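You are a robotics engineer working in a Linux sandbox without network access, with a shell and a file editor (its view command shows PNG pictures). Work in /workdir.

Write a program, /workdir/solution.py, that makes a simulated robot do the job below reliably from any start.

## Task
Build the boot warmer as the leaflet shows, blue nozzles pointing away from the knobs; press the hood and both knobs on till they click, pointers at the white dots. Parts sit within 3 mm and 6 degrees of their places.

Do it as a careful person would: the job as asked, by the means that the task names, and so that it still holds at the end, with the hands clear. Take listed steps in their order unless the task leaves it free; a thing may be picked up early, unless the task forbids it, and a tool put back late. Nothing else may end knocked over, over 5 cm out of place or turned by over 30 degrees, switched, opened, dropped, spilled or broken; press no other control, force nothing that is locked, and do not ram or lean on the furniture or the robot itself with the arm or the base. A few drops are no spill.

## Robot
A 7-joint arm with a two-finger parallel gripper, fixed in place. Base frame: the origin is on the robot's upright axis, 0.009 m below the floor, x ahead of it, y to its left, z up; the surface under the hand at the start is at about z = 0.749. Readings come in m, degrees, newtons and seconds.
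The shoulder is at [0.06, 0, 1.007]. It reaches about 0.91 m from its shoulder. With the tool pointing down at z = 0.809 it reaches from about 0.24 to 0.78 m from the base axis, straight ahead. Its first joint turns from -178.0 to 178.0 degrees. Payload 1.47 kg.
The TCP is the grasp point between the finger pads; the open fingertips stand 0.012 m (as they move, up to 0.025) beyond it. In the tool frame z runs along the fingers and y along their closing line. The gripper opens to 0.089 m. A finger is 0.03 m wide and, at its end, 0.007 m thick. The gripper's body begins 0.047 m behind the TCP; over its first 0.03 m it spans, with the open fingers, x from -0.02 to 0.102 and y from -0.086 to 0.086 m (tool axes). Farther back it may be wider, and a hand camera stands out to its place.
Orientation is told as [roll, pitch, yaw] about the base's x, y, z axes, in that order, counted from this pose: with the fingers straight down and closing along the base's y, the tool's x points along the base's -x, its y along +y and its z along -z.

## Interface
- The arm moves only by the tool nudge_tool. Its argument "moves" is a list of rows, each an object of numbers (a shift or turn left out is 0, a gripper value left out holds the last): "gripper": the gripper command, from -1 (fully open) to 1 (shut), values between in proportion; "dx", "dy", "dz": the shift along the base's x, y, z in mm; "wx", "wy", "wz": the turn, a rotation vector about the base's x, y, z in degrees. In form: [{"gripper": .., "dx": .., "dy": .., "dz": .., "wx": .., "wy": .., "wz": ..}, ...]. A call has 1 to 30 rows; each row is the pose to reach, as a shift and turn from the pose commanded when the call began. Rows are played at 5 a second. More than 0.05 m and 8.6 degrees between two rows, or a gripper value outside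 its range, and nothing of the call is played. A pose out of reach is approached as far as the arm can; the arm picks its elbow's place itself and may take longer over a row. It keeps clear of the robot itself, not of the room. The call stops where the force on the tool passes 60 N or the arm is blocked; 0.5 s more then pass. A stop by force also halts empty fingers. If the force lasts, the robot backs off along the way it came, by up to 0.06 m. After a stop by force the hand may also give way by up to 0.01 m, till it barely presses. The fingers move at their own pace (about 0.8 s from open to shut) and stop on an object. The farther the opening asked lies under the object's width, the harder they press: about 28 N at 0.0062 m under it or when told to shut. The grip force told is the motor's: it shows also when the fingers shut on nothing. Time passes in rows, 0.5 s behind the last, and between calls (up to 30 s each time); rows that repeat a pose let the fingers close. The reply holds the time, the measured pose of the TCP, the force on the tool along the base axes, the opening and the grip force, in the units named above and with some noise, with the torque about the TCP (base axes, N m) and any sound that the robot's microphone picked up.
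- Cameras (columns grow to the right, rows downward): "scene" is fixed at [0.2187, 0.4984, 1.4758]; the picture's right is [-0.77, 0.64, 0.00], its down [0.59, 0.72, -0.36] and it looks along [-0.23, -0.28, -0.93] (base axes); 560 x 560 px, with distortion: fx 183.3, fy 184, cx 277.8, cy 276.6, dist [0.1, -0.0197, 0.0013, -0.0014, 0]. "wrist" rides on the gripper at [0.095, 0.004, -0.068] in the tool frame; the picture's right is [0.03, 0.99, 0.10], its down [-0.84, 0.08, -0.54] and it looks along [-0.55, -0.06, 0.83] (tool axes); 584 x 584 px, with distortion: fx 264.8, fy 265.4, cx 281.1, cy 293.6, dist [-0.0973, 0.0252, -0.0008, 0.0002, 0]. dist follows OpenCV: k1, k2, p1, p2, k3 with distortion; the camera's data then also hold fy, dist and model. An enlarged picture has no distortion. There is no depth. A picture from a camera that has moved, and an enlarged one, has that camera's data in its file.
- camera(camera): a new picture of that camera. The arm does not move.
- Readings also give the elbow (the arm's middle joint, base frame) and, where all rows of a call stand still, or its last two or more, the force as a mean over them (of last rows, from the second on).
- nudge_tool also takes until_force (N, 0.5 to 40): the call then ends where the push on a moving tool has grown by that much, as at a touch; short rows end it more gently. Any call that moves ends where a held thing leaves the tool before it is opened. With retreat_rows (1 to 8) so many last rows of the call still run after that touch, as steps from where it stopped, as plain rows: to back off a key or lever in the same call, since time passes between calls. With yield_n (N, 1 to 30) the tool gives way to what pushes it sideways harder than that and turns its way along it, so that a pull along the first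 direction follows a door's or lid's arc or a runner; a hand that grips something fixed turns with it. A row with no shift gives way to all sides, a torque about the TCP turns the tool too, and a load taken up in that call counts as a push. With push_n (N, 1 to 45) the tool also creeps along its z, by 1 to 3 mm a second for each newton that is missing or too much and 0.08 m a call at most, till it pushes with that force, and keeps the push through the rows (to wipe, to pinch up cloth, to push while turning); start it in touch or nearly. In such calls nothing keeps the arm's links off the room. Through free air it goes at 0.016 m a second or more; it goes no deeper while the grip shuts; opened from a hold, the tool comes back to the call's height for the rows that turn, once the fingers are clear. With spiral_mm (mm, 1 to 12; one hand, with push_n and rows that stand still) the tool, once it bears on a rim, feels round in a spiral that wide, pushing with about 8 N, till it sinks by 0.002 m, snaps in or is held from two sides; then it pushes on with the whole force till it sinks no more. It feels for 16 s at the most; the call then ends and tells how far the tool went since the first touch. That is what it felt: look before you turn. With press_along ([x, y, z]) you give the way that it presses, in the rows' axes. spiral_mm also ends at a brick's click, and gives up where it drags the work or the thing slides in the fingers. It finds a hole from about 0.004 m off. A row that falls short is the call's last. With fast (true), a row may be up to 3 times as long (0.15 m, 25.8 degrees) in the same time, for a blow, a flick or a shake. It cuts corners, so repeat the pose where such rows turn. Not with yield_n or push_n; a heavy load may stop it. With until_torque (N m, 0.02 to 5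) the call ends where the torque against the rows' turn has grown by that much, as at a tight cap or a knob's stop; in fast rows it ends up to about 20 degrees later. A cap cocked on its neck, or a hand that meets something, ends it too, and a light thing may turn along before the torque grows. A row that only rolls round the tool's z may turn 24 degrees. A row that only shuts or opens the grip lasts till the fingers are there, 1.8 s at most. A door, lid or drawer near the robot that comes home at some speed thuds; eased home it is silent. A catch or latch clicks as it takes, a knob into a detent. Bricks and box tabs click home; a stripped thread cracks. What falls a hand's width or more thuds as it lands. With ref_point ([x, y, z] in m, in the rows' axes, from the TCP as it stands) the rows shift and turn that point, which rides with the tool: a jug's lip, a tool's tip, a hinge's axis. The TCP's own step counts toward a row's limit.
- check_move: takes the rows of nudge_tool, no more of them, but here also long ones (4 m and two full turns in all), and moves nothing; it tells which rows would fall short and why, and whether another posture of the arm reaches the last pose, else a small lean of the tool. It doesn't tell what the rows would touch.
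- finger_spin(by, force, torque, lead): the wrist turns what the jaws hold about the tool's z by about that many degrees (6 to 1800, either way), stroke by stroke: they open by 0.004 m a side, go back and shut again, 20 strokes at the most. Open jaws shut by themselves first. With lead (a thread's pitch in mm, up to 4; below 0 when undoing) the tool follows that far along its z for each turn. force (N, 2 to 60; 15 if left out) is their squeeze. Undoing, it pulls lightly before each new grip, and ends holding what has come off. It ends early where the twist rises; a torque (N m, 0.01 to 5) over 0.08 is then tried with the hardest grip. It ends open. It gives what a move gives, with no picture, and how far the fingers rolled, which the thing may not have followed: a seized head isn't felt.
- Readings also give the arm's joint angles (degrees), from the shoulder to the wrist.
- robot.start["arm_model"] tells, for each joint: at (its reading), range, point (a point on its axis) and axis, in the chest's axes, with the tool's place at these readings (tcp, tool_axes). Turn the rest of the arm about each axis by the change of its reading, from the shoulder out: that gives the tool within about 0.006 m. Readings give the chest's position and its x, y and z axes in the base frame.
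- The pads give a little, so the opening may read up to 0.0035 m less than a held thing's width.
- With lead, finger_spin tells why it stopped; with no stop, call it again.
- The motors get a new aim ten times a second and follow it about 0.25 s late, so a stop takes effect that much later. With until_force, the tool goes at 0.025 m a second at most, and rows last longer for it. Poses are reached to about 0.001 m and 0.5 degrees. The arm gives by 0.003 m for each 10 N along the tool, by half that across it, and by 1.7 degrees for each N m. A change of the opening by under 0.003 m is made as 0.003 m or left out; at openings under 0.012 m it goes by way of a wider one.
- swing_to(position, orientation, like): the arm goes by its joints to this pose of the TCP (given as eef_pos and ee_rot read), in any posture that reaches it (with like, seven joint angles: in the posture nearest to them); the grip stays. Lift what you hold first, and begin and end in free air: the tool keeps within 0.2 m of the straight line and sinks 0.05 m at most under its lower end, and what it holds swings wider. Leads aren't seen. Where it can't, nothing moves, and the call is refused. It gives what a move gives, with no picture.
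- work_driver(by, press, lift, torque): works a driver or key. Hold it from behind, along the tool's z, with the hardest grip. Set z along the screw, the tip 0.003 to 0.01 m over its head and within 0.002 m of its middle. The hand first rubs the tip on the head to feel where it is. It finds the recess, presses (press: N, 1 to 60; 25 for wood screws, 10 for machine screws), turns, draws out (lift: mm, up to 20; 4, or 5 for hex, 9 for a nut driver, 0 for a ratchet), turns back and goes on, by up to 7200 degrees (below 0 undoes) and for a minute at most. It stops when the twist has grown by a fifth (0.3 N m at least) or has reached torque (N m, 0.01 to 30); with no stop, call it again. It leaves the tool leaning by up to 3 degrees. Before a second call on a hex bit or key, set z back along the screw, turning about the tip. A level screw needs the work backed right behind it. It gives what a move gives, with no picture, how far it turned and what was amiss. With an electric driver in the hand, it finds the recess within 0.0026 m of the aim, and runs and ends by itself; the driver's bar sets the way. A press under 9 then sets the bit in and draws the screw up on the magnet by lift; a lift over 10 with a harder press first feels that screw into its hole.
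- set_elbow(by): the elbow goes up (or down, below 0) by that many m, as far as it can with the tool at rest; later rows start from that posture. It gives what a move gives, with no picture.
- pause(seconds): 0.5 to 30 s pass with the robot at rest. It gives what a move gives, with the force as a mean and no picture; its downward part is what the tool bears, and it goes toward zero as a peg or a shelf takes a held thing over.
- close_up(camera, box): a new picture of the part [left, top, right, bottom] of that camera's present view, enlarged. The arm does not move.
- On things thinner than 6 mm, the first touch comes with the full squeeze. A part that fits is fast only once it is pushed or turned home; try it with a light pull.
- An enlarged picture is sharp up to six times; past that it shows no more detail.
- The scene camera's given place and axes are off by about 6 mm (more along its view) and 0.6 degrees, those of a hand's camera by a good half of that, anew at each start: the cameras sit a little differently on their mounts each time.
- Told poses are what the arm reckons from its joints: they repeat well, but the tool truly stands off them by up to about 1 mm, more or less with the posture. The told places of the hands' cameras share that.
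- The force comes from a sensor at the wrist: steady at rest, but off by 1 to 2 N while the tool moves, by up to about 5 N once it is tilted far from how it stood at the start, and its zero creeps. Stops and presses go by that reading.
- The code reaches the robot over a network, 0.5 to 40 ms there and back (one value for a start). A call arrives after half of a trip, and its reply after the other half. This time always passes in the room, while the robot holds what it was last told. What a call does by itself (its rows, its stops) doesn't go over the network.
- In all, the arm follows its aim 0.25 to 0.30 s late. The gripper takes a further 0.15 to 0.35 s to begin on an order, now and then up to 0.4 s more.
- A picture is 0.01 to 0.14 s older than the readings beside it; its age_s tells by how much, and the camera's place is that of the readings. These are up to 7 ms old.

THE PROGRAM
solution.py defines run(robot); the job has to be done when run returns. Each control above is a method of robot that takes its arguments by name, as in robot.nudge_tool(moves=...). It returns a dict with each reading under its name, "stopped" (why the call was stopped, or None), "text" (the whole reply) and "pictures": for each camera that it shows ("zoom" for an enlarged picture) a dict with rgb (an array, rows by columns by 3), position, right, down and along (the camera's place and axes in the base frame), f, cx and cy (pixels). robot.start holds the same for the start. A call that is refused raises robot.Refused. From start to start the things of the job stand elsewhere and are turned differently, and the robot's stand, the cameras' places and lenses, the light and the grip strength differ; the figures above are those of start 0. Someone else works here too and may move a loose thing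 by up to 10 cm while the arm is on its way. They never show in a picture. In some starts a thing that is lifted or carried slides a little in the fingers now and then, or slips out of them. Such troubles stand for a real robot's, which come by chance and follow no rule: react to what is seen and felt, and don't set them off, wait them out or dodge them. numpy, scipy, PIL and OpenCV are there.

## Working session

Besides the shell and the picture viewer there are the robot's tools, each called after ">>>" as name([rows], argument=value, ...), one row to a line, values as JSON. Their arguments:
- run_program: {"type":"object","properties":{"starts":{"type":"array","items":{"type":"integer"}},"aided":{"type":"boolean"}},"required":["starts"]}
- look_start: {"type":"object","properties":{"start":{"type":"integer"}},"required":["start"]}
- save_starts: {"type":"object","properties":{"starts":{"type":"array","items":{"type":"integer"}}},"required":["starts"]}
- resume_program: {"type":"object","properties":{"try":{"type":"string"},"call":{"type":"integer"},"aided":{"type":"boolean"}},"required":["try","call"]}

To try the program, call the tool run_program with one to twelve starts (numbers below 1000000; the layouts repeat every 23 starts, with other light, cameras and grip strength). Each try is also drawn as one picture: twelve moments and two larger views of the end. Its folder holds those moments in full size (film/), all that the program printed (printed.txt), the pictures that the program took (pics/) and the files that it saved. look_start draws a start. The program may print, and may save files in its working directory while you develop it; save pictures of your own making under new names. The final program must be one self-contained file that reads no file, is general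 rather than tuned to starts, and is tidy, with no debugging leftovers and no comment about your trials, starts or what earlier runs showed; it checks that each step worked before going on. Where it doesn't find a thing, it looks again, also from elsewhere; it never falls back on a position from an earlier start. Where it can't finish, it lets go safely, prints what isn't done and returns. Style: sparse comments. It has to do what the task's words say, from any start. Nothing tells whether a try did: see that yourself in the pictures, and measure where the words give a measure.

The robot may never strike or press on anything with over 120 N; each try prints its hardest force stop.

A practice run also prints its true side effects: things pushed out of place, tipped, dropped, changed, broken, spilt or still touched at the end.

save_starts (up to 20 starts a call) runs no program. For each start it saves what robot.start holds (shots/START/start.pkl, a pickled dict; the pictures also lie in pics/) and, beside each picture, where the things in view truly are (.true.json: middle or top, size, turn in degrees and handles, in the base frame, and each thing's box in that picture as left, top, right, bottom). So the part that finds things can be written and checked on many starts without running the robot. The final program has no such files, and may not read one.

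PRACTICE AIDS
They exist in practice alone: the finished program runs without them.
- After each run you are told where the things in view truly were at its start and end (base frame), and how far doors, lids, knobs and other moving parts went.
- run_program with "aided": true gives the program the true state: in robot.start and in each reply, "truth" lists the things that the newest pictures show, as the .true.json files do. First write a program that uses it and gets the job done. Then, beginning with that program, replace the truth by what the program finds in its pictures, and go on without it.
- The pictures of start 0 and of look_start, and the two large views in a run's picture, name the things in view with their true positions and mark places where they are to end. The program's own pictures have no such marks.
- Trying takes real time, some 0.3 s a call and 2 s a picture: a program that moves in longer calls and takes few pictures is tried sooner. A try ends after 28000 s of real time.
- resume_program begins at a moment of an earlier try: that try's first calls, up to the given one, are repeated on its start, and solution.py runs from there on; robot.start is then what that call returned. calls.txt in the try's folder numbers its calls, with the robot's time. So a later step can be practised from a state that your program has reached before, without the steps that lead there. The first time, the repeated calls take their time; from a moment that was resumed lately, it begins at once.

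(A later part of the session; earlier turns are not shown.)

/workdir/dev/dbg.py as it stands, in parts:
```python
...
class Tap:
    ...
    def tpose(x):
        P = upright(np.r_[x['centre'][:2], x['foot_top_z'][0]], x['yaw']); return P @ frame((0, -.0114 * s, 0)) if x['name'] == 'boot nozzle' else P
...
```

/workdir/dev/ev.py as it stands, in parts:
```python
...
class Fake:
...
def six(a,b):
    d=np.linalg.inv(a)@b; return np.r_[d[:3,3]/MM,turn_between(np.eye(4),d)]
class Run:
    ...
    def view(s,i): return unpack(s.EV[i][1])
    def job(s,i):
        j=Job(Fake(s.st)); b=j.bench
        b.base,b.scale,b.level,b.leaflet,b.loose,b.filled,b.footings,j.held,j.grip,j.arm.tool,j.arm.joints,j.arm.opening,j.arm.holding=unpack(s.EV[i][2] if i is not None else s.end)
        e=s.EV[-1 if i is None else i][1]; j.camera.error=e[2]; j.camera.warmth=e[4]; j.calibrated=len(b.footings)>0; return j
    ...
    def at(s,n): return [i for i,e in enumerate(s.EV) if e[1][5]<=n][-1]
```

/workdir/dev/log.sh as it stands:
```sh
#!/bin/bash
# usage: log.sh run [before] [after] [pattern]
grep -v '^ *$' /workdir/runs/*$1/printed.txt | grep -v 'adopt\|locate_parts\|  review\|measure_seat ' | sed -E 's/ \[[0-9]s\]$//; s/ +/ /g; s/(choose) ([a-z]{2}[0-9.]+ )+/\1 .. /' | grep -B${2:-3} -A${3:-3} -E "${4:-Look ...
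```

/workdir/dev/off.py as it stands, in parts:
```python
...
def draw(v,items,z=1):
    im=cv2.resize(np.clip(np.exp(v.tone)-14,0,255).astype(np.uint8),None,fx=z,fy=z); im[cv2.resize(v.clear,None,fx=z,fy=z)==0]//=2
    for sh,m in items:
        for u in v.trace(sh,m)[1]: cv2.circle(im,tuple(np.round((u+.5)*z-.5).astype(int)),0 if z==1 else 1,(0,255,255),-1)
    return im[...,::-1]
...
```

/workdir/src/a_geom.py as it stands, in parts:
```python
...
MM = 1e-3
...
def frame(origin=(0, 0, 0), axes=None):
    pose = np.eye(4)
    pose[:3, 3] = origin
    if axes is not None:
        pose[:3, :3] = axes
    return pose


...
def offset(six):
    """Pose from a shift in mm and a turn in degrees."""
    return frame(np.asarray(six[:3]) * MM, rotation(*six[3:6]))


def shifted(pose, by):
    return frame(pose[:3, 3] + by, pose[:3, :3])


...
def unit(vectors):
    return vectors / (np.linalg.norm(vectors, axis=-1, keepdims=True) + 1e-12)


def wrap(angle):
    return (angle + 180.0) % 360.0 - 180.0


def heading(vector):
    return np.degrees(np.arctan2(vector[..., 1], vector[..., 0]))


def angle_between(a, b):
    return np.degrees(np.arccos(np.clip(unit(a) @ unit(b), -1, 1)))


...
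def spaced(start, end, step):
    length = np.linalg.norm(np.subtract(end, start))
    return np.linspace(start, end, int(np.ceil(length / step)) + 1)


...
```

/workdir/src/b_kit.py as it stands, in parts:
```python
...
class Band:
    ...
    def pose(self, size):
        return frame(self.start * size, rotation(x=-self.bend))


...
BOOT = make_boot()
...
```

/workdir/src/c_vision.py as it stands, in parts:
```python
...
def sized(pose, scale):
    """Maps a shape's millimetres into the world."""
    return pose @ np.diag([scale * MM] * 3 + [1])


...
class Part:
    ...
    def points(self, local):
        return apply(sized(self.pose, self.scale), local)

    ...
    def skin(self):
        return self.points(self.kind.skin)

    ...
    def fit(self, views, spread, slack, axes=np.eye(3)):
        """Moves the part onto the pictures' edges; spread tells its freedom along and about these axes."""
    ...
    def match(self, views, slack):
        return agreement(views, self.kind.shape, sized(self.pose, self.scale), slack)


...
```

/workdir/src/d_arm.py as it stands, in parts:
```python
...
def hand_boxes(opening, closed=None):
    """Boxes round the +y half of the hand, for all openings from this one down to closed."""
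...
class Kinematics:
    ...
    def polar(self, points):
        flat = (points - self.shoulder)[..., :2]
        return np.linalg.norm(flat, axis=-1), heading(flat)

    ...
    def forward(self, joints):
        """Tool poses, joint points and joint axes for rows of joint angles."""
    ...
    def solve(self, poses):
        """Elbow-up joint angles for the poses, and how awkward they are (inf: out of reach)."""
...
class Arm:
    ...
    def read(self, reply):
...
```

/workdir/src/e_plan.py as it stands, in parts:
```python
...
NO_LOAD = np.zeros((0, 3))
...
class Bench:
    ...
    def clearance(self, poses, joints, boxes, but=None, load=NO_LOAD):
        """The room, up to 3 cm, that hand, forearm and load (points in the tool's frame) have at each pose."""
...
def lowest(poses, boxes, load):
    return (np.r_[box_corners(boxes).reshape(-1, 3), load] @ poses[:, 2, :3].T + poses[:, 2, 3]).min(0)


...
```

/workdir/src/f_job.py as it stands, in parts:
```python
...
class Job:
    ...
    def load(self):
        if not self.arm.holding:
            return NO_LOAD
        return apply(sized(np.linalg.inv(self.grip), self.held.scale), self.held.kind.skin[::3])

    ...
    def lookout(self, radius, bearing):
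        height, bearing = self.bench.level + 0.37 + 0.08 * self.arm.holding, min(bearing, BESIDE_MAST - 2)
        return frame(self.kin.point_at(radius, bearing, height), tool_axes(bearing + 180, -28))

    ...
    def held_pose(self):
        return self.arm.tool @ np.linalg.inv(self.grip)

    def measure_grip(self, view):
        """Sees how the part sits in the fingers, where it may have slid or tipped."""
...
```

>>> run_program(starts=[67,68,70,71,73,74], aided=true)

```text
start 67: the program ran to its end; ended at 804 s after 643 calls; force stops 0; side effects: none; picture: runs/017_start67/film.png
truly, at the start (base frame, m): blower base middle [0.425, 0.449, 0.785], turned -26.0 degrees; air pipe middle [0.273, 0.668, 0.795], turned -61.0 degrees; air pipe middle [0.074, 0.528, 0.795], turned -11.0 degrees; air pipe middle [0.645, 0.248, 0.795], turned 88.0 degrees; air pipe middle [0.138, 0.638, 0.795], turned -121.0 degrees; air pipe middle [0.699, 0.2, 0.795], turned 2.0 degrees; air pipe middle [0.756, 0.285, 0.795], turned 68.0 degrees; glove nozzle middle [0.156, 0.526, 0.788], turned -9.0 degrees; boot nozzle middle [0.158, 0.776, 0.784], turned 75.0 degrees; glove nozzle middle [0.571, 0.211, 0.788], turned -118.0 degrees; boot nozzle middle [0.43, 0.276, 0.784], turned -55.0 degrees; air filter middle [0.306, 0.349, 0.765], turned -53.0 degrees; scent cartridge middle [0.229, 0.375, 0.766], turned -36.0 degrees; filter hood middle [0.216, 0.564, 0.768], turned -144.0 degrees; timer knob middle [0.518, 0.158, 0.756], turned 106.0 degrees; heat knob middle [0.338, 0.278, 0.756], turned 58.0 degrees
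truly, at the end (base frame, m): blower base middle [0.425, 0.449, 0.785], turned -26.0 degrees; air pipe middle [0.542, 0.441, 0.853], turned -11.0 degrees; air pipe middle [0.346, 0.536, 0.931], turned -23.0 degrees; air pipe middle [0.541, 0.441, 0.931], turned 167.0 degrees; air pipe middle [0.347, 0.536, 0.853], turned -117.0 degrees; air pipe middle [0.412, 0.505, 0.853], turned 67.0 degrees; air pipe middle [0.477, 0.473, 0.853], turned 99.0 degrees; glove nozzle middle [0.412, 0.504, 0.924], turned 85.0 degrees; boot nozzle middle [0.546, 0.452, 0.999], turned -25.0 degrees; glove nozzle middle [0.477, 0.473, 0.924], turned -99.0 degrees; boot nozzle middle [0.351, 0.547, 0.999], turned -26.0 degrees; scent cartridge middle [0.38, 0.423, 0.824], turned -62.0 degrees; filter hood middle [0.308, 0.457, 0.826], turned -111.0 degrees; timer knob middle [0.451, 0.388, 0.815], turned -23.0 degrees; heat knob middle [0.512, 0.359, 0.815], turned -25.0 degrees
                                                                                                                                                                                                                                                                                                                                                                                                                                                                                                                                                                                                                                                                                                                                                                                                                                                                                                                                                                                                                                                                                                                                                                                                                                                                                                                                                                                                                                                                               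                                                                                                                                                                                                                                                                                                                                                                                                                                                                                                                                                                                                                                                                                                                                                                                                                                                                                                                                                                                                                       
END filled 15 calls 643 t 804 cpu 93 | worst [1.57 0.76 3.  ]  | part slipped out of fingers

start 68: the program ran to its end; ended at 709 s after 572 calls; force stops 0; side effects: none; picture: runs/017_start68/film.png
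truly, at the start (base frame, m): blower base middle [0.42, 0.388, 0.776], turned -29.0 degrees; air pipe middle [0.437, 0.139, 0.786], turned -123.0 degrees; air pipe middle [0.509, 0.517, 0.786], turned -66.0 degrees; air pipe middle [0.026, 0.654, 0.786], turned -64.0 degrees; air pipe middle [0.215, 0.338, 0.786], turned 23.0 degrees; air pipe middle [0.222, 0.435, 0.786], turned 71.0 degrees; air pipe middle [0.794, 0.146, 0.786], turned -171.0 degrees; glove nozzle middle [0.559, 0.06, 0.78], turned 27.0 degrees; boot nozzle middle [0.153, 0.647, 0.776], turned 106.0 degrees; glove nozzle middle [0.615, 0.305, 0.78], turned -30.0 degrees; boot nozzle middle [0.252, 0.601, 0.776], turned 38.0 degrees; air filter middle [0.383, 0.24, 0.758], turned -157.0 degrees; scent cartridge middle [0.351, 0.169, 0.759], turned 25.0 degrees; filter hood middle [0.407, 0.62, 0.761], turned 153.0 degrees; timer knob middle [0.499, 0.059, 0.749], turned 41.0 degrees; heat knob middle [0.575, 0.233, 0.749], turned -18.0 degrees
truly, at the end (base frame, m): blower base middle [0.42, 0.388, 0.776], turned -29.0 degrees; air pipe middle [0.531, 0.374, 0.915], turned -19.0 degrees; air pipe middle [0.471, 0.407, 0.841], turned -96.0 degrees; air pipe middle [0.411, 0.441, 0.841], turned -93.0 degrees; air pipe middle [0.35, 0.475, 0.915], turned -6.0 degrees; air pipe middle [0.35, 0.475, 0.841], turned 54.0 degrees; air pipe middle [0.531, 0.373, 0.841], turned -49.0 degrees; glove nozzle middle [0.41, 0.441, 0.909], turned 103.0 degrees; boot nozzle middle [0.536, 0.383, 0.979], turned -29.0 degrees; glove nozzle middle [0.471, 0.407, 0.909], turned -29.0 degrees; boot nozzle middle [0.357, 0.485, 0.979], turned -29.0 degrees; scent cartridge middle [0.376, 0.366, 0.815], turned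 -5.0 degrees; filter hood middle [0.31, 0.403, 0.816], turned 168.0 degrees; timer knob middle [0.441, 0.329, 0.805], turned -30.0 degrees; heat knob middle [0.497, 0.298, 0.805], turned -30.0 degrees
                                                                                                                                                                                                                                                                                                                                                                                                                                                                                                                                                                                                                                                                                                                                                                                                                                                                                                                                                                                                                                                                                                                                                                                                                                                                                                                                                                                                                                                                                                                                                                                                                                                                                                                                                                                                                                                                                                                                                                                                                                                                                                                                                                                                                                                                                      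                                                                                                                                                                                                                                           
END filled 15 calls 572 t 710 cpu 80 | worst [2.18 0.75 1.  ]  |

start 70: the program ran to its end; ended at 909 s after 705 calls; force stops 0; side effects: none; picture: runs/017_start70/film.png
truly, at the start (base frame, m): blower base middle [0.469, 0.354, 0.781], turned -60.0 degrees; air pipe middle [0.291, 0.306, 0.791], turned 123.0 degrees; air pipe middle [0.426, 0.616, 0.791], turned 128.0 degrees; air pipe middle [0.807, 0.072, 0.791], turned -166.0 degrees; air pipe middle [0.583, 0.021, 0.791], turned -137.0 degrees; air pipe middle [0.269, 0.489, 0.791], turned -114.0 degrees; air pipe middle [0.669, 0.144, 0.791], turned 89.0 degrees; glove nozzle middle [0.686, 0.034, 0.784], turned 61.0 degrees; boot nozzle middle [0.269, 0.599, 0.78], turned 79.0 degrees; glove nozzle middle [0.245, 0.387, 0.784], turned 36.0 degrees; boot nozzle middle [0.782, 0.0, 0.78], turned 138.0 degrees; air filter middle [0.348, 0.124, 0.76], turned -162.0 degrees; scent cartridge middle [0.144, 0.408, 0.761], turned -7.0 degrees; filter hood middle [0.316, 0.239, 0.763], turned -67.0 degrees; timer knob middle [0.599, 0.155, 0.75], turned 104.0 degrees; heat knob middle [0.505, -0.074, 0.75], turned -158.0 degrees
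truly, at the end (base frame, m): blower base middle [0.469, 0.354, 0.781], turned -60.0 degrees; air pipe middle [0.291, 0.306, 0.791], turned 123.0 degrees; air pipe middle [0.489, 0.41, 0.851], turned -127.0 degrees; air pipe middle [0.451, 0.475, 0.851], turned -78.0 degrees; air pipe middle [0.583, 0.021, 0.791], turned -137.0 degrees; air pipe middle [0.564, 0.279, 0.851], turned -68.0 degrees; air pipe middle [0.526, 0.345, 0.851], turned 134.0 degrees; glove nozzle middle [0.489, 0.41, 0.925], turned -104.0 degrees; boot nozzle middle [0.269, 0.599, 0.78], turned 79.0 degrees; glove nozzle middle [0.532, 0.336, 0.932], turned -165.0 degrees; boot nozzle middle [0.782, 0.0, 0.78], turned 138.0 degrees; scent cartridge middle [0.415, 0.358, 0.822], turned -66.0 degrees; filter hood middle [0.373, 0.429, 0.824], turned -82.0 degrees; timer knob middle [0.456, 0.287, 0.812], turned -60.0 degrees; heat knob middle [0.491, 0.227, 0.812], turned -60.0 degrees
                                                                                                                                                                                                                                                                                                                                                                                                                                                                                                                                                                                                                                                                                                                                                                                                                                                                                                                                                                                                                                                                                                                                                                                                                                                                                                                                                                                                                                                                                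                                                                                                                                                                                                                                                                                                                                                                                                                                                                                                                                                                                                                                                     
END filled 10 calls 705 t 910 cpu 141 | worst [351.85 221.11 162.  ] glove nozzle [ 9.53  2.39 -0.  ] air pipe [  1.1  -80.61  -0.  ] air pipe [  0.4  -80.61   | glove nozzle is not on its seat; found no glove nozzle that can be ; found no glove nozzle that can be ; found no glove nozzle that can be ; found no glove nozzle that can be ; found no glove nozzle that can be ; found no glove nozzle that can be ; found no glove nozzle that can be

start 71: the program ran to its end; ended at 706 s after 532 calls; force stops 0; side effects: none; picture: runs/017_start71/film.png
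truly, at the start (base frame, m): blower base middle [0.531, 0.152, 0.773], turned -87.0 degrees; air pipe middle [0.553, 0.398, 0.782], turned 42.0 degrees; air pipe middle [0.645, -0.202, 0.782], turned 120.0 degrees; air pipe middle [0.739, -0.079, 0.782], turned -154.0 degrees; air pipe middle [0.674, 0.383, 0.782], turned -14.0 degrees; air pipe middle [0.575, -0.243, 0.782], turned -134.0 degrees; air pipe middle [0.402, 0.44, 0.782], turned 13.0 degrees; glove nozzle middle [0.375, 0.353, 0.777], turned -31.0 degrees; boot nozzle middle [0.531, 0.564, 0.773], turned -135.0 degrees; glove nozzle middle [0.583, -0.091, 0.777], turned -27.0 degrees; boot nozzle middle [0.432, -0.098, 0.773], turned 56.0 degrees; air filter middle [0.406, 0.547, 0.755], turned -90.0 degrees; scent cartridge middle [0.319, 0.168, 0.756], turned 99.0 degrees; filter hood middle [0.35, 0.285, 0.758], turned -2.0 degrees; timer knob middle [0.423, -0.174, 0.746], turned 176.0 degrees; heat knob middle [0.353, 0.001, 0.746], turned 46.0 degrees
truly, at the end (base frame, m): blower base middle [0.531, 0.152, 0.773], turned -87.0 degrees; air pipe middle [0.574, 0.121, 0.837], turned -28.0 degrees; air pipe middle [0.577, 0.052, 0.837], turned 64.0 degrees; air pipe middle [0.569, 0.189, 0.837], turned 119.0 degrees; air pipe middle [0.566, 0.256, 0.837], turned -55.0 degrees; air pipe middle [0.566, 0.256, 0.91], turned 140.0 degrees; air pipe middle [0.576, 0.053, 0.91], turned -58.0 degrees; glove nozzle middle [0.574, 0.121, 0.904], turned 2.0 degrees; boot nozzle middle [0.577, 0.257, 0.974], turned -86.0 degrees; glove nozzle middle [0.57, 0.189, 0.904], turned 7.0 degrees; boot nozzle middle [0.588, 0.054, 0.974], turned -86.0 degrees; air filter middle [0.484, 0.251, 0.809],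 turned -178.0 degrees; scent cartridge middle [0.488, 0.177, 0.811], turned 87.0 degrees; filter hood middle [0.484, 0.252, 0.812], turned 1.0 degrees; timer knob middle [0.492, 0.103, 0.801], turned -86.0 degrees; heat knob middle [0.496, 0.04, 0.801], turned -86.0 degrees
                                                                                                                                                                                                                                                                                                                                                                                                                                                                                                                                                                                                                                                                                                                                                                                                                                                                                                                                                                                                                                                                                                                                                                                                                                                                                                                                                                                                                                                                                                                                                                                                                                                                                                                                                                                                                                                                                                                                                                                                                                                                                                                                                                                                            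                                                                                                                                                                                                                                                                                                                     
END filled 15 calls 532 t 706 cpu 76 | worst [1.49 1.49 1.  ]  |

start 73: the program ran to its end; ended at 844 s after 606 calls; force stops 0; side effects: none; picture: runs/017_start73/film.png
truly, at the start (base frame, m): blower base middle [0.573, 0.367, 0.781], turned -68.0 degrees; air pipe middle [0.432, 0.256, 0.79], turned 146.0 degrees; air pipe middle [0.454, 0.545, 0.79], turned 143.0 degrees; air pipe middle [0.362, 0.421, 0.79], turned 51.0 degrees; air pipe middle [0.676, -0.068, 0.79], turned 93.0 degrees; air pipe middle [0.902, 0.023, 0.79], turned -16.0 degrees; air pipe middle [0.69, 0.132, 0.79], turned -61.0 degrees; glove nozzle middle [0.212, 0.63, 0.784], turned 32.0 degrees; boot nozzle middle [0.264, 0.509, 0.781], turned -28.0 degrees; glove nozzle middle [0.457, 0.108, 0.784], turned 148.0 degrees; boot nozzle middle [0.795, 0.272, 0.781], turned 69.0 degrees; air filter middle [0.297, 0.401, 0.762], turned -15.0 degrees; scent cartridge middle [0.557, 0.104, 0.763], turned -23.0 degrees; filter hood middle [0.396, 0.338, 0.765], turned -62.0 degrees; timer knob middle [0.603, 0.047, 0.754], turned 25.0 degrees; heat knob middle [0.514, 0.158, 0.754], turned 27.0 degrees
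truly, at the end (base frame, m): blower base middle [0.573, 0.367, 0.781], turned -68.0 degrees; air pipe middle [0.651, 0.288, 0.919], turned -27.0 degrees; air pipe middle [0.599, 0.415, 0.845], turned 165.0 degrees; air pipe middle [0.572, 0.478, 0.919], turned -62.0 degrees; air pipe middle [0.65, 0.288, 0.845], turned 145.0 degrees; air pipe middle [0.573, 0.478, 0.845], turned 96.0 degrees; air pipe middle [0.624, 0.351, 0.845], turned -24.0 degrees; glove nozzle middle [0.599, 0.415, 0.913], turned -81.0 degrees; boot nozzle middle [0.661, 0.293, 0.983], turned -68.0 degrees; glove nozzle middle [0.624, 0.351, 0.913], turned -130.0 degrees; boot nozzle middle [0.583, 0.483, 0.983], turned -68.0 degrees; air filter middle [0.496, 0.446, 0.817], turned -82.0 degrees; scent cartridge middle [0.524, 0.377, 0.819], turned -90.0 degrees; filter hood middle [0.496, 0.447, 0.821], turned -130.0 degrees; timer knob middle [0.553, 0.308, 0.81], turned -68.0 degrees; heat knob middle [0.577, 0.249, 0.81], turned -70.0 degrees
                                                                                                                                                                                                                                                                                                                                                                                                                                                                                                                                                                                                                                                                                                                                                                                                                                                                                                                                                                                                                                                                                                                                                                                                                                                                                                                                                                                                                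                                                                                                                                                                                                                                                                                                                                                                                                                                                                                                                                                                                                                                                                                                                                                                                                    
END filled 15 calls 606 t 844 cpu 106 | worst [2.16 1.07 2.  ]  | there is no clear way; there is no clear way; there is no clear way; there is no clear way; there is no clear way; there is no clear way; there is no clear way; there is no clear way; there is no clear way; there is no clear way; there is no clear way; there is no clear way; there is no clear way; t

start 74: the program ran to its end; ended at 110 s after 20 calls; force stops 0; side effects: none; picture: runs/017_start74/film.png
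truly, at the start (base frame, m): blower base middle [0.561, 0.13, 0.787], turned -81.0 degrees; air pipe middle [0.311, 0.246, 0.797], turned -21.0 degrees; air pipe middle [0.552, 0.426, 0.797], turned -141.0 degrees; air pipe middle [0.302, 0.348, 0.797], turned -116.0 degrees; air pipe middle [0.749, -0.119, 0.797], turned 170.0 degrees; air pipe middle [0.693, 0.127, 0.797], turned 71.0 degrees; air pipe middle [0.518, -0.172, 0.797], turned -26.0 degrees; glove nozzle middle [0.413, -0.227, 0.791], turned 169.0 degrees; boot nozzle middle [0.56, 0.519, 0.787], turned 146.0 degrees; glove nozzle middle [0.425, 0.574, 0.791], turned 171.0 degrees; boot nozzle middle [0.685, 0.212, 0.787], turned 63.0 degrees; air filter middle [0.424, 0.32, 0.768], turned 92.0 degrees; scent cartridge middle [0.362, 0.208, 0.769], turned 78.0 degrees; filter hood middle [0.721, 0.529, 0.771], turned -177.0 degrees; timer knob middle [0.396, -0.03, 0.759], turned -141.0 degrees; heat knob middle [0.368, -0.131, 0.759], turned 78.0 degrees
truly, at the end (base frame, m): blower base middle [0.561, 0.13, 0.787], turned -81.0 degrees; air pipe middle [0.311, 0.246, 0.797], turned -21.0 degrees; air pipe middle [0.552, 0.426, 0.797], turned -141.0 degrees; air pipe middle [0.302, 0.348, 0.797], turned -116.0 degrees; air pipe middle [0.749, -0.119, 0.797], turned 170.0 degrees; air pipe middle [0.693, 0.127, 0.797], turned 71.0 degrees; air pipe middle [0.518, -0.172, 0.797], turned -26.0 degrees; glove nozzle middle [0.413, -0.227, 0.791], turned 169.0 degrees; boot nozzle middle [0.56, 0.519, 0.787], turned 146.0 degrees; glove nozzle middle [0.425, 0.574, 0.791], turned 171.0 degrees; boot nozzle middle [0.685, 0.212, 0.787], turned 63.0 degrees; air filter middle [0.424, 0.32, 0.768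], turned 92.0 degrees; scent cartridge middle [0.362, 0.208, 0.769], turned 78.0 degrees; filter hood middle [0.721, 0.529, 0.771], turned -177.0 degrees; timer knob middle [0.396, -0.03, 0.759], turned -141.0 degrees; heat knob middle [0.368, -0.131, 0.759], turned 78.0 degrees
                                                                                                                                                                                                                                                                                                                                                                                                                                                                                                                                                                                                                                                                                                                                                                                                                                                                                                                                                                                                                                                                                                                                                                                                                                                                                                                                                                                                                                                                                                                                                                                                                                                                                                                                                                                                                                                                                                                                                                                                                                                                                                                                                                                              
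END filled 0 calls 20 t 110 cpu 83 | no verdict IndexError('list index out of range') | there is no clear way; there is no clear way; there is no clear way; there is no clear way; there is no clear way; there is no clear way; there is no clear way; there is no clear way; there is no clear way; there is no clear way; there is no clear way; there is no clear way; there is no clear way; t
```

```bash
cd /workdir && dev/log.sh 017_start70 10 8 "not on its seat" | head -40; echo; head -c 900 runs/017_start74/printed.txt; cat runs/017_start74/calls.txt | head -8 | cut -c1-200; python3 - <<'EOF'
exec(open('/workdir/dev/ev.py').read())
for n in (73,74,71,70):
    R=Run('017_start%d'%n); print(R.st['eef_pos'],R.st['joint angles'],R.st['elbow'])
    j=Job(Fake(R.st)); print(j.bench.clearance(j.arm.tool[None],j.arm.joints[None],hand_boxes(.0888)), j.kin.solve(j.arm.tool))
EOF
```

```text
 inspect #343 [-0.04 -0.28 0.16 0.01 0.06 0.07] m0.84
 measure_grip #355 [ 0.74 0.14 0.17 0.02 0.11 -0.76] m0.70
 insert #361 True foot [-0.09 0.06 -0.04] click False q[ 35. 16. 2. 112. 39. 40. 99.]
 measure_seated #364 glove nozzle [ 0.18 0.38 -0. ] tilt 0.1 m0.83
 next_part #364 == glove nozzle r0.43 b64 tilt -30 t489
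 inspect #369 [-0.4 0.05 0.29 -0.1 0.01 -0.06] m0.91
 measure_grip #380 [ -0.27 0.07 18.12 -0.16 -13.17 -1.25] m0.75
 measure_grip #386 [ 0.4 -0.21 -0.45 -0. -0.31 -0.15] m0.78
 insert #392 True foot [-0.09 -0.58 -4.05] click False q[ 21. 29. -2. 92. 45. 76. -118.]
 measure_seated #395 glove nozzle [ 0.04 -0.23 -0. ] tilt 0.2 m0.33
Looking again: the glove nozzle is not on its seat.
 choose .. miss ['glove nozzle'] next 
 choose miss ['glove nozzle', 'glove nozzle'] next 
 confirm #430 glove nozzle False False
 choose .. miss ['glove nozzle'] next 
 confirm #445 glove nozzle False False
 choose miss ['glove nozzle', 'glove nozzle'] next 
 confirm #445 glove nozzle False False
 choose miss ['glove nozzle', 'glove nozzle'] next 
--
 choose miss ['glove nozzle', 'glove nozzle'] next 
 confirm #701 glove nozzle False False
 choose miss ['glove nozzle', 'glove nozzle'] next 
 confirm #701 glove nozzle False False
 choose miss ['glove nozzle', 'glove nozzle'] next 
 confirm #701 glove nozzle False False
 choose miss ['glove nozzle', 'glove nozzle'] next 
 confirm #701 glove nozzle False False
Looking again: found no glove nozzle that can be taken.
 let_go #701 None
END filled 10 calls 705 t 910 cpu 141 | worst [351.85 221.11 162. ] glove nozzle [ 9.53 2.39 -0. ] air pipe [ 1.1 -80.61 -0. ] air pipe [ 0.4 -80.61 | glove nozzle is not

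Looking again: there is no way to a place from which to look.
Looking again: there is no way to a place from which to look.
Looking again: there is no way to a place from which to look.
Looking again: there is no way to a place from which to look.
Looking again: there is no way to a place from which to look.
Looking again: there is no way to a place from which to look.
Looking again: there is no way to a place from which to look.
Looking again: there is no way to a place from which to look.
  let_go #16 None [0s]
                                                                                                                                                                                                                                                                                                                                                                                             1 0.0 s camera
2 13.1 s nudge_tool
3 13.1 s camera
4 26.7 s nudge_tool
5 26.7 s camera
6 39.3 s nudge_tool
7 39.3 s camera
8 51.1 s nudge_tool
[0.3652, -0.038, 1.1034] [70.7, -56.9, -41.5, 120.8, -35.0, 105.1, -145.4] [0.0191, -0.223, 1.2001]
[0.03] (array([[ -7.09, -32.48,   0.  , 124.08,  -0.  ,  88.39, 172.92]]), array([inf]))
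[0.5303, -0.0619, 1.0296] [-111.2, -47.5, 75.0, 104.2, 45.4, 91.1, 138.3] [0.182, 0.1739, 1.215]
[0.03] (array([[ -7.54,  -0.87,  -0.  , 107.58,  -0.  ,  73.29, 172.38]]), array([inf]))
[0.4727, 0.2483, 1.0817] [28.0, 0.6, 3.1, 97.4, 0.0, 82.0, -148.9] [0.1079, 0.0291, 1.2989]
[0.03] (array([[  31.02,    0.62,   -0.  ,   97.38,    0.01,   82.  , -148.97]]), array([0.1]))
[0.3871, 0.0899, 1.076] [69.0, -37.5, -37.9, 123.6, -22.0, 87.7, -141.8] [0.038, -0.1469, 1.2648]
[0.03] (array([[  15.39,  -27.07,   -0.  ,  124.77,    0.  ,   82.29, -164.61]]), array([0.88]))
```

```bash
cd /workdir && python3 - <<'EOF'
exec(open('/workdir/dev/ev.py').read())
for n in list(range(23))+[27,28]:
    st=pickle.load(open(f'/workdir/shots/{n}/start.pkl','rb')); T=json.load(open(f'/workdir/shots/{n}/pics/000_scene.true.json'))['things']
    j=Job(Fake(st)); B=j.bench; B.base=tpose(T[0],1); q=j.arm.joints
    bearing=j.kin.polar(B.base[:3,3])[1]; side=np.sign(wrap(j.kin.polar(j.arm.tool[:3,3])[1]-bearing))
    g=j.lookout(.4,bearing+side*50); ql=j.kin.solve(g)[0][0]; sw=spaced(q,ql,2); P=j.kin.forward(sw)[0]
    print(n,np.array(st['eef_pos']),q.round().astype(int),'low %.2f rmax %.2f room %.3f'%((lowest(P,hand_boxes(.0888),NO_LOAD)-.745).min(),j.kin.polar(P[:,:3,3])[0].max(),B.clearance(P,sw,hand_boxes(.0888)).min()))
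EOF
head -12 runs/017_start73/calls.txt | paste -s; head -5 runs/017_start73/printed.txt | cut -c1-150; grep -c REFUSED runs/01[5-7]*/printed.txt | grep -v ':0'
```

```text
0 [-0.09  0.42  1.09] [108  -6   2 104   0  82 -70] low 0.33 rmax 0.45 room -0.009
1 [ 0.4  -0.04  1.03] [-86 -55  52 127  40  93 133] low 0.28 rmax 0.40 room -0.049
2 [0.45 0.11 1.01] [  58  -18  -38  124  -12   70 -154] low 0.25 rmax 0.41 room 0.006
3 [0.1  0.46 1.02] [ 84  -2   1 112   0  71 -95] low 0.26 rmax 0.46 room 0.030
4 [0.18 0.42 1.01] [  73   -8    1  118    0   70 -106] low 0.26 rmax 0.43 room 0.030
5 [ 0.5  -0.01  1.03] [  88  -34  -70  112  -33   83 -154] low 0.28 rmax 0.44 room 0.004
6 [0.4  0.36 1.08] [  45    2    1   96    0   81 -133] low 0.32 rmax 0.49 room 0.030
7 [0.11 0.4  1.05] [ 83 -16   0 119   0  76 -97] low 0.29 rmax 0.40 room 0.030
8 [0.24 0.35 1.06] [  60  -16    2  118    1   78 -118] low 0.30 rmax 0.40 room 0.030
9 [0.05 0.4  1.08] [ 91 -15   0 115   0  80 -89] low 0.32 rmax 0.40 room 0.030
10 [0.36 0.32 1.03] [  45   -7    2  114    0   73 -133] low 0.27 rmax 0.44 room 0.030
11 [0.06 0.46 1.1 ] [ 88  -4   2 100   0  84 -91] low 0.34 rmax 0.46 room 0.030
12 [0.29 0.44 1.07] [  62    3    0   96    0   81 -118] low 0.32 rmax 0.49 room 0.030
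13 [0.38 0.06 1.06] [  82  -52  -46  127  -35   94 -133] low 0.30 rmax 0.40 room 0.030
14 [ 0.48 -0.18  1.09] [-27  -4   3 102   0  83 156] low 0.33 rmax 0.46 room 0.030
15 [0.26 0.46 1.09] [  66    5    0   90    0   84 -113] low 0.33 rmax 0.50 room 0.030
16 [0.44 0.3  1.03] [  35    1    3  105    0   73 -142] low 0.27 rmax 0.49 room 0.030
17 [0.14 0.37 1.11] [  78  -19    0  113    0   86 -102] low 0.34 rmax 0.40 room 0.030
18 [ 0.39 -0.22  1.09] [-41 -16   6 112   2  84 144] low 0.33 rmax 0.40 room -0.005
19 [ 0.39 -0.03  1.08] [  66  -50  -45  123  -33   96 -150] low 0.32 rmax 0.40 room 0.030
20 [0.35 0.14 1.04] [  60  -36  -26  134  -15   80 -138] low 0.28 rmax 0.40 room 0.030
21 [ 0.39 -0.04  1.11] [  67  -49  -44  116  -32  101 -152] low 0.35 rmax 0.40 room 0.030
22 [ 0.45 -0.03  1.08] [  78  -43  -56  114  -35   93 -152] low 0.32 rmax 0.40 room 0.030
27 [0.27 0.33 1.06] [  58  -17    0  119    0   78 -122] low 0.30 rmax 0.40 room 0.030
28 [0.38 0.35 1.12] [  47    0    0   93    0   87 -133] low 0.35 rmax 0.47 room 0.030
1 0.0 s camera	2 11.2 s nudge_tool	3 11.2 s camera	4 23.0 s nudge_tool	5 23.1 s camera	6 33.7 s nudge_tool	7 33.7 s camera	8 37.6 s nudge_tool	9 40.8 s swing_to	10 41.5 s nudge_tool	11 42.5 s nudge_tool	12 42.5 s camera
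Looking again: there is no way to a place from which to look.
Looking again: there is no way to a place from which to look.
Looking again: there is no way to a place from which to look.
  adopt_base #42 True base [574.06 367.13 747.73] yaw -67.8 s 0.9820 err [ 4.12  1.47  1.16 -0.26 -0.04  0.17] n7 [0s]
  adopt_base #72 True base [572.88 366.81 744.87] yaw -67.8 s 0.9823 err [ 3.63  2.08  4.91 -0.24 -0.02  0.14] n13 [0s]
runs/016_start64/printed.txt:1
```

```bash
cd /workdir && python3 - <<'EOF'
exec(open('/workdir/dev/ev.py').read())
R=Run('017_start70'); ims=[]
for n in (380,386,395,435,440):
    i=R.at(n); 
    while R.EV[i][1][1].get('dist') is not None: i-=1
    v=R.view(i); ims.append(cv2.resize(v.rgb,(330,330))[...,::-1])
cv2.imwrite('v/a.png',np.hstack(ims))
for n,nm,o,r in R.LOG:
    if 370<=n<=395: print(n,nm[:5],o,np.array(r['eef_pos'])*1e3,r['force'],r['opening'],r.get('heard'))
EOF
```

```text
370 nudge {} [217.4 412.8 829.3] [0.1, 0.2, -0.6] 0.0509 None
371 nudge {'until_force': 8} [238.6 392.7 776.5] [0.0, -0.1, -0.1] 0.0509 None
372 nudge {} [238.7 392.4 777.3] [-0.3, -0.9, 2.4] 0.0403 None
373 nudge {} [238.9 392.3 807.4] [0.3, 0.1, -0.6] 0.0403 None
374 nudge {} [238.7 391.9 847.7] [0.2, -0.1, -0.9] 0.0403 None
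375 nudge {} [ 450.3  376.7 1015. ] [0.3, 0.0, -0.4] 0.0401 None
376 nudge {} [526.1 336.2 995.4] [0.1, 0.2, -0.6] 0.0401 None
377 nudge {} [526.8 336.2 964.3] [0.0, 0.2, -0.6] 0.0401 None
378 nudge {} [526.2 336.1 964.1] [0.1, 0.2, -0.5] 0.0401 None
381 nudge {} [526.9 336.1 990.3] [-0.2, 0.3, -0.6] 0.0401 None
382 nudge {} [534.7 330.  980.9] [0.2, 0.1, -0.8] 0.0401 None
383 nudge {} [534.4 329.9 979.5] [0.0, 0.2, -0.4] 0.0401 None
384 nudge {} [534.4 329.9 979.5] [0.1, 0.1, -0.7] 0.0401 None
387 nudge {} [535.7 330.6 956.6] [0.2, 0.3, -0.2] 0.0401 None
388 nudge {} [535.2 329.4 955.4] [0.0, 0.1, -0.3] 0.0401 None
389 nudge {} [534.8 331.3 955.7] [-0.1, -0.1, -0.5] 0.0401 None
390 nudge {} [535.9 330.7 956.5] [0.1, 0.1, -0.7] 0.0401 None
391 nudge {} [535.4 330.  955.4] [-0.1, 0.4, -0.6] 0.0401 None
392 nudge {'until_force': 5} [535.2 330.1 928.5] [0.3, 0.4, -0.1] 0.0401 None
393 nudge {} [535.3 330.2 929.3] [0.0, 0.5, -0.1] 0.0509 None
394 nudge {} [556.8 294.4 973.2] [-0.2, 0.0, -0.1] 0.0509 None
```

View /workdir/v/a.png

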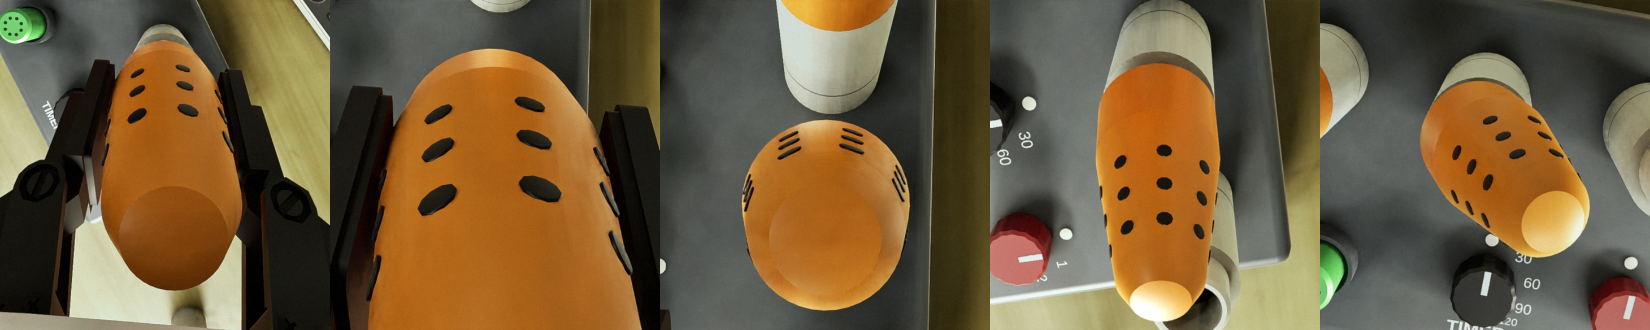

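```bash
cd /workdir && python3 - <<'EOF'
exec(open('/workdir/dev/ev.py').read())
R=Run('017_start70'); ims=[]
i=R.at(379); print(R.EV[i][0]); j=R.job(i); v=R.view(i); p=j.held; tool=j.arm.tool
x=[x for x in R.EV[i][3] if x['name']==p.kind.name and x['centre'][2]>.94]; print(x)
p.pose=j.held_pose(); print(p.middle*1e3,p.skin[:,2].min(),p.skin[:,2].max()); ims.append(draw(v,[(p.kind.shape,sized(p.pose,p.scale))],1.01)); e=p.pose
p.fit([v], (1, 0.7, 1, 0.4, 1.5, 3), 1.5 * MM, tool[:3, :3]); print(six(e,p.pose),p.match([v],.4*MM)); ims.append(draw(v,[(p.kind.shape,sized(p.pose,p.scale))],1.01))
j.measure_grip(v); print(six(e,p.pose),p.match([v],.4*MM),p.middle*1e3,p.skin[:,2].min(),p.skin[:,2].max());ims.append(draw(v,[(p.kind.shape,sized(p.pose,p.scale))],1.01))
cv2.imwrite('v/a.png',np.hstack([im[:,80:-80] for im in ims])); print(v.rgb.shape)
EOF
grep -h measure_grip runs/01[5-7]*/printed.txt | python3 -c "
import sys,re,numpy as np
A=np.array([[float(x) for x in re.findall(r'-?\d+\.\d*',l)[:7]] for l in sys.stdin]); print(len(A)); np.set_printoptions(suppress=True)
print(A[(abs(A[:,:6])>(2.5,2,2.5,2,2,4)).any(1)|(A[:,6]<.6)])"
```

```text
place
[{'name': 'glove nozzle', 'centre': [0.526, 0.346, 0.971], 'size': [0.041, 0.041, 0.087], 'yaw': 168.0, 'tilt': 0, 'foot_top_z': [0.928, 1.015]}]
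[526.11 344.09 971.49] 0.9280435405057171 1.0148986377896478
[ 1.01 -1.56  0.35 -0.21 -0.41 -0.23] 0.643247733043935
[ -2.83   2.   -18.29   8.78   9.85   1.  ] 0.7511124604020111 [526.04 350.58 952.07] 0.9052285420946463 0.9961916337397948
(584, 584, 3)
233
[[ -0.62   0.41  -0.22   0.08  -2.15   0.09   0.49]
 [ -1.15   0.47  -1.03  -0.06   2.83   1.35   0.68]
 [ -0.11   0.26  -0.82  -0.23   2.24   0.45   0.76]
 [  0.93   0.18   5.27  -0.09   0.21   0.01   0.85]
 [ -0.53  -0.08  -0.44   0.01  -0.4    0.45   0.59]
 [ -0.63   0.04   0.54  -0.02  -0.2    0.87   0.56]
 [  0.76   0.08   0.8   -0.01  -0.04   0.68   0.56]
 [ -0.75   0.42   6.05   0.04   0.22   0.36   0.79]
 [ -2.    -0.24   4.68   0.04   3.8    0.3    0.86]
 [ -1.69   0.03   1.45   0.     3.34  -0.06   0.66]
 [-10.03   0.67   7.4   -0.07   5.63   0.97   0.61]
 [  0.25   0.14  -0.11  -0.    -0.13   0.16   0.51]
 [ -5.03  -0.28   6.01  -0.     2.15   0.02   0.59]
 [  0.74   0.02   0.02  -0.01   0.34   0.52   0.55]
 [  0.5   -0.29   0.09  -0.     0.37   0.17   0.55]
 [ -0.1   -0.03   0.11  -0.    -0.07   0.07   0.59]
 [ -0.03   0.61   0.07   0.06  -0.21  -0.81   0.5 ]
 [  5.81   0.11   6.35   0.07  12.68  -0.56   0.39]
 [ -9.67  -0.15   8.62  -0.03  -9.04  -0.31   0.4 ]
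 [  1.5    1.19   3.8   -0.04  -3.24  -1.87   0.68]
 [  0.61  -0.08  -0.42  -0.04  -0.13   4.72   0.86]
 [ -4.41   0.03   6.15  -0.01   2.85  -0.09   0.54]
 [  0.08   0.15  -0.63  -0.03  -0.11  -0.1    0.58]
 [ -0.27   0.07  18.12  -0.16 -13.17  -1.25   0.75]
 [ -1.47   0.14   0.89  -0.01   3.33   0.02   0.79]
 [  0.58  -0.07   2.8   -0.     2.91  -0.03   0.76]]
```

View /workdir/v/a.png

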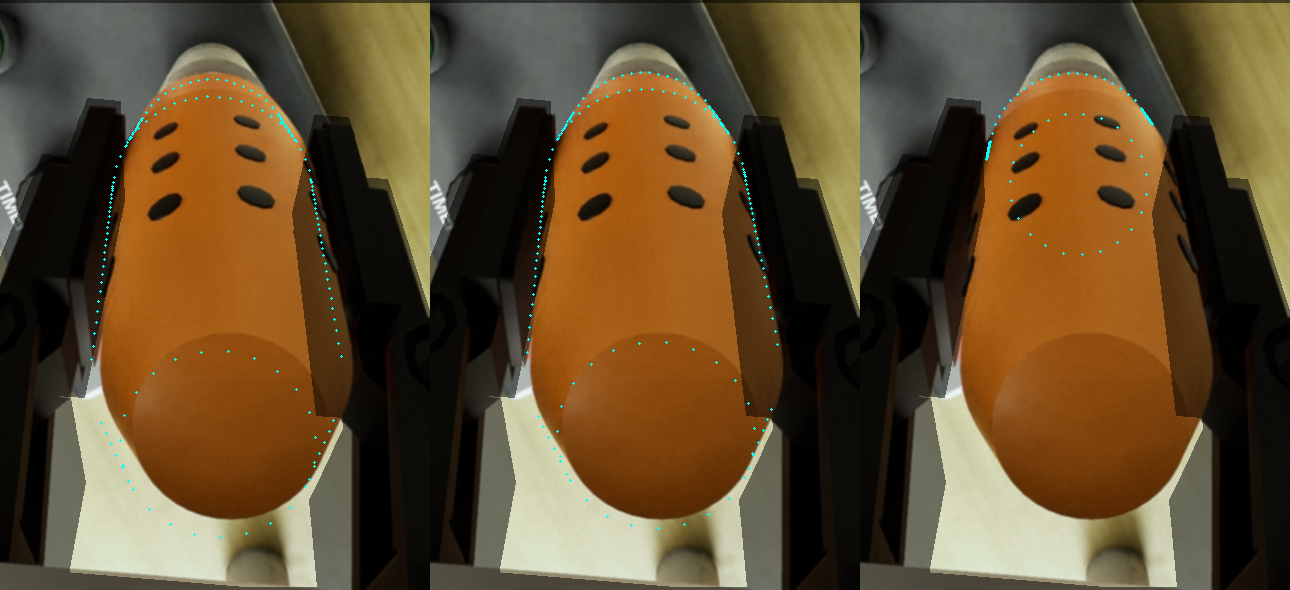

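```bash
cd /workdir && cat > dev/t_grip.py <<'EOF'
# in-hand measurement against the truth; t_grip.py part nparts synth
exec(open('/workdir/dev/ev.py').read())
from multiprocessing import Pool
cv2.setNumThreads(1)
def one(d):
    R=Run(d.split('/')[-1]); out=[]; rng=np.random.default_rng(1)
    for i,e in enumerate(R.EV):
        if e[0] not in ('place','put_down') or e[1][1].get('dist') is not None or not e[3]: continue
        j=R.job(i); p=j.held; p.pose=j.held_pose(); v=R.view(i)
        x=min((x for x in e[3] if x['name']==p.kind.name),key=lambda x:np.linalg.norm(x['centre']-p.middle),default=None)
        if x is None or (d.endswith('70') and e[1][5]==385): continue
        def err():
            c=p.points((0,11.4,p.kind.height/2)) if p.kind is BOOT else p.middle
            return np.r_[(c-x['centre'])*1e3,p.tilt-x['tilt']]
        g0=j.grip; t=time.time(); j.measure_grip(v); t=time.time()-t; tilt=np.degrees(np.arctan2(-g0[2,0],-g0[2,2]))
        out.append((d[-2:],i,p.kind.name[:6],0,tilt,err(),p.match([v],.4*MM),t)); good=p.pose
        if abs(err()).max()>3: continue
        for k in range(int(sys.argv[1])):
            tool=j.arm.tool; pads=tool@frame((0,0,.015)); w=np.array([0,0,1.])-tool[:3,1]*tool[2,1]
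            guess=shifted(pads@offset((0,0,0,0,rng.uniform(-8,8),0))@np.linalg.inv(pads)@good,unit(w)*rng.uniform(.002,.012))
            j.grip=np.linalg.inv(guess)@tool; j.measure_grip(v)
            out.append((d[-2:],i,p.kind.name[:6],1,tilt,np.r_[(p.pose-good)[:3,3]*1e3,angle_between(p.pose[:3,2],good[:3,2])],p.match([v],.4*MM),t))
    return out
with Pool(2) as P: A=sum(P.map(one,sorted(x for a in sys.argv[2:] for x in glob.glob(f'/workdir/runs/{a}*') if not x.endswith('017_start74')),1),[])
for s in (0,1):
    B=[a for a in A if a[3]==s]
    if not B: continue
    E=np.array([a[5] for a in B]); bad=(abs(E)>((2.6,2.6,3,2.5) if s==0 else (1.2,1.2,2.5,2.5))).any(1)
    print('synth' if s else 'real',len(B),'bad',bad.sum(),'rms',np.sqrt((E[~bad]**2).mean(0)),'match',np.percentile([a[6] for a in B],(1,5,50)),'t',np.mean([a[7] for a in B]).round(2))
    print(' | '.join('%s/%d %s t%.0f %s m%.2f'%(a[0],a[1],a[2],a[4],a[5].round().astype(int),a[6]) for a,b in zip(B,bad) if b)[:1100])
EOF
export OMP_NUM_THREADS=1 OPENBLAS_NUM_THREADS=1; time python3 dev/t_grip.py 1 015 016 017
```

```text
real 223 bad 17 rms [0.53 0.52 0.8  0.42] match [0.49 0.59 0.85] t 0.31
65/33 scent  t-105 [ 1  0 -2 -6] m0.66 | 65/84 air pi t30 [ 5 -2 -2  5] m0.61 | 65/86 air pi t36 [ 4 -2 -2 -5] m0.51 | 65/125 glove  t50 [ 3 -6  1 -6] m0.59 | 65/127 glove  t52 [ 2 -5  1 -6] m0.63 | 65/129 glove  t52 [ 3 -6  0 -2] m0.55 | 65/131 glove  t52 [ 3 -7 -1 -1] m0.55 | 65/133 glove  t53 [ 3 -7  0  0] m0.59 | 65/199 boot n t-60 [ 1  0  0 -4] m0.50 | 65/203 boot n t-10 [ 5  4  3 11] m0.39 | 65/205 boot n t3 [-2 -4 -8 -2] m0.40 | 67/77 boot n t-30 [ 2  0 -3 -2] m0.68 | 68/72 boot n t-0 [-4 -6 -5  2] m0.54 | 68/74 boot n t3 [-3 -5 -4 -3] m0.58 | 70/56 glove  t-30 [  0   5 -19  13] m0.75 | 71/13 air fi t-0 [0 0 0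 3] m0.79 | 73/72 boot n t-10 [ 0  0 -1  3] m0.76
synth 206 bad 77 rms [0.22 0.25 0.37 0.4 ] match [0.32 0.44 0.82] t 0.31
46/21 air fi t-0 [-2 -1 -6  6] m0.60 | 46/30 scent  t-0 [-1  2 -1 31] m0.71 | 46/35 timer  t-0 [ 0 -2 -2  2] m0.83 | 46/40 heat k t-0 [ 2 -1 -2  2] m0.77 | 46/45 air pi t-10 [ 0  0 -3  4] m0.55 | 46/61 glove  t-20 [  2  -7 -12  22] m0.78 | 46/65 glove  t-0 [-1  2  3  3] m0.71 | 46/81 boot n t-0 [-3 -4  0  2] m0.56 | 58/22 scent  t-0 [ 1 -2 -5  9] m0.72 | 58/56 glove  t-30 [  0  -3 -17   8] m0.70 | 58/60 glove  t-0 [  0   5 -12  17] m0.51 | 58/64 air pi t-0 [ 1 -2  0 30] m0.51 | 58/74 boot n t20 [ 4  1 -5 10] m0.48 | 58/102 boot n t40 [-2 12 -3  5] m0.54 | 59/13 air fi t-0 [ 1 -2 -4  2] m0.79 | 59/22 scent  t-0 [-1 -1 -3  8] m0.64 | 59/53 glove  t-0 [ 0  0 -2  4] m0.51 | 59/57 glove  t-0 [ 0  0 -2  9] m0.56 | 60/23 scent  t-0 [ 2  1 -3  1] m0.68 | 60/41 air pi t-30 [ 0  0 -4  1] m0.63 | 60/57 glove  t-0 [-12  -2 -13  35] m0.59 | 60/61 glove  t10 [1 0 4 4] m0.43 | 60/77 boot n t-0 [-2  2 -5  3] m0.63 | 61/19 air fi t-0 [-1  0 -5  8] m0.69 | 61/40 heat k t-0 [ 2  0 -1  1] m0.75 | 61/96 glove  t-30 [  1  -6 -12  15] m0.53 | 61/111 glove  t40 [-6  9 -5 11] m0.23 | 61/125 boot n t-0 [-3 -2
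real	1m5.489s
user	2m5.417s
sys	0m2.395s
```

```bash
cd /workdir && cat > /tmp/t.py <<'EOF'
exec(open('/workdir/dev/ev.py').read())
for d in sorted(glob.glob('/workdir/runs/01[1-7]*')):
    try: R=Run(d.split('/')[-1])
    except Exception: continue
    for i,e in enumerate(R.EV):
        if len(e)<4 or e[0] not in ('place','put_down') or R.EV[i-1][0]!='inspect' or not e[3]: continue
        try: j=R.job(i)
        except Exception: continue
        p=j.held; p.pose=j.held_pose()
        x=min((x for x in e[3] if x['name']==p.kind.name),key=lambda x:np.linalg.norm(x['centre']-p.middle),default=None)
        if x is None: continue
        c=p.points((0,11.4,p.kind.height/2)) if p.kind is BOOT else p.middle; dd=(x['centre']-c)*1e3; g0=j.grip
        if np.linalg.norm(dd)>3 or abs(x['tilt']-p.tilt)>2.5: print(d[-11:],i,p.kind.name[:6],'t%.0f'%np.degrees(np.arctan2(-g0[2,0],-g0[2,2])),'world',dd.round(),'tool',(dd@j.arm.tool[:3,:3]).round(),'down',(-j.arm.tool[2,:3]).round(1),'tilt',x['tilt'],round(p.tilt),'yaw',round(wrap(x['yaw']-heading(p.pose[:3,0])))*p.kind.keyed)
EOF
python3 /tmp/t.py | sed 's/_start/ /; s/\. / /g; s/  */ /g'
```

```text
015 58 102 boot n t40 world [-0 0 -0.] tool [-0 0 0.] down [0.6 0 0.8] tilt 4 0 yaw -3
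015 61 90 air pi t-0 world [-1 -1 -7.] tool [0 1 7.] down [-0 -0 1.] tilt 0 0 yaw 0
016 63 117 air pi t-10 world [ 0 -1 -6.] tool [-1 0 6.] down [-0.2 -0 1 ] tilt 0 0 yaw 0
016 65 33 scent t-105 world [-1 -0 0.] tool [-0 0 -1.] down [-0.3 -0 1 ] tilt 93 90 yaw 0
016 65 84 air pi t30 world [ 4 -2 -2.] tool [-3 -0 4.] down [0.5 0 0.9] tilt 1 0 yaw 0
016 65 125 glove t50 world [ 1 -2 -2.] tool [ 0 -0 3.] down [0.8 0 0.6] tilt 8 0 yaw 0
016 65 199 boot n t-60 world [-1 -0 -0.] tool [-1 1 -0.] down [-0.9 0 0.5] tilt 5 0 yaw 5
016 65 203 boot n t-10 world [-2 1 -4.] tool [-0 -2 4.] down [-0.2 0 1 ] tilt 2 0 yaw 8
017 67 77 boot n t-30 world [ 1 1 -1.] tool [ 1 -0 2.] down [-0.5 0 0.9] tilt 5 0 yaw 2
```

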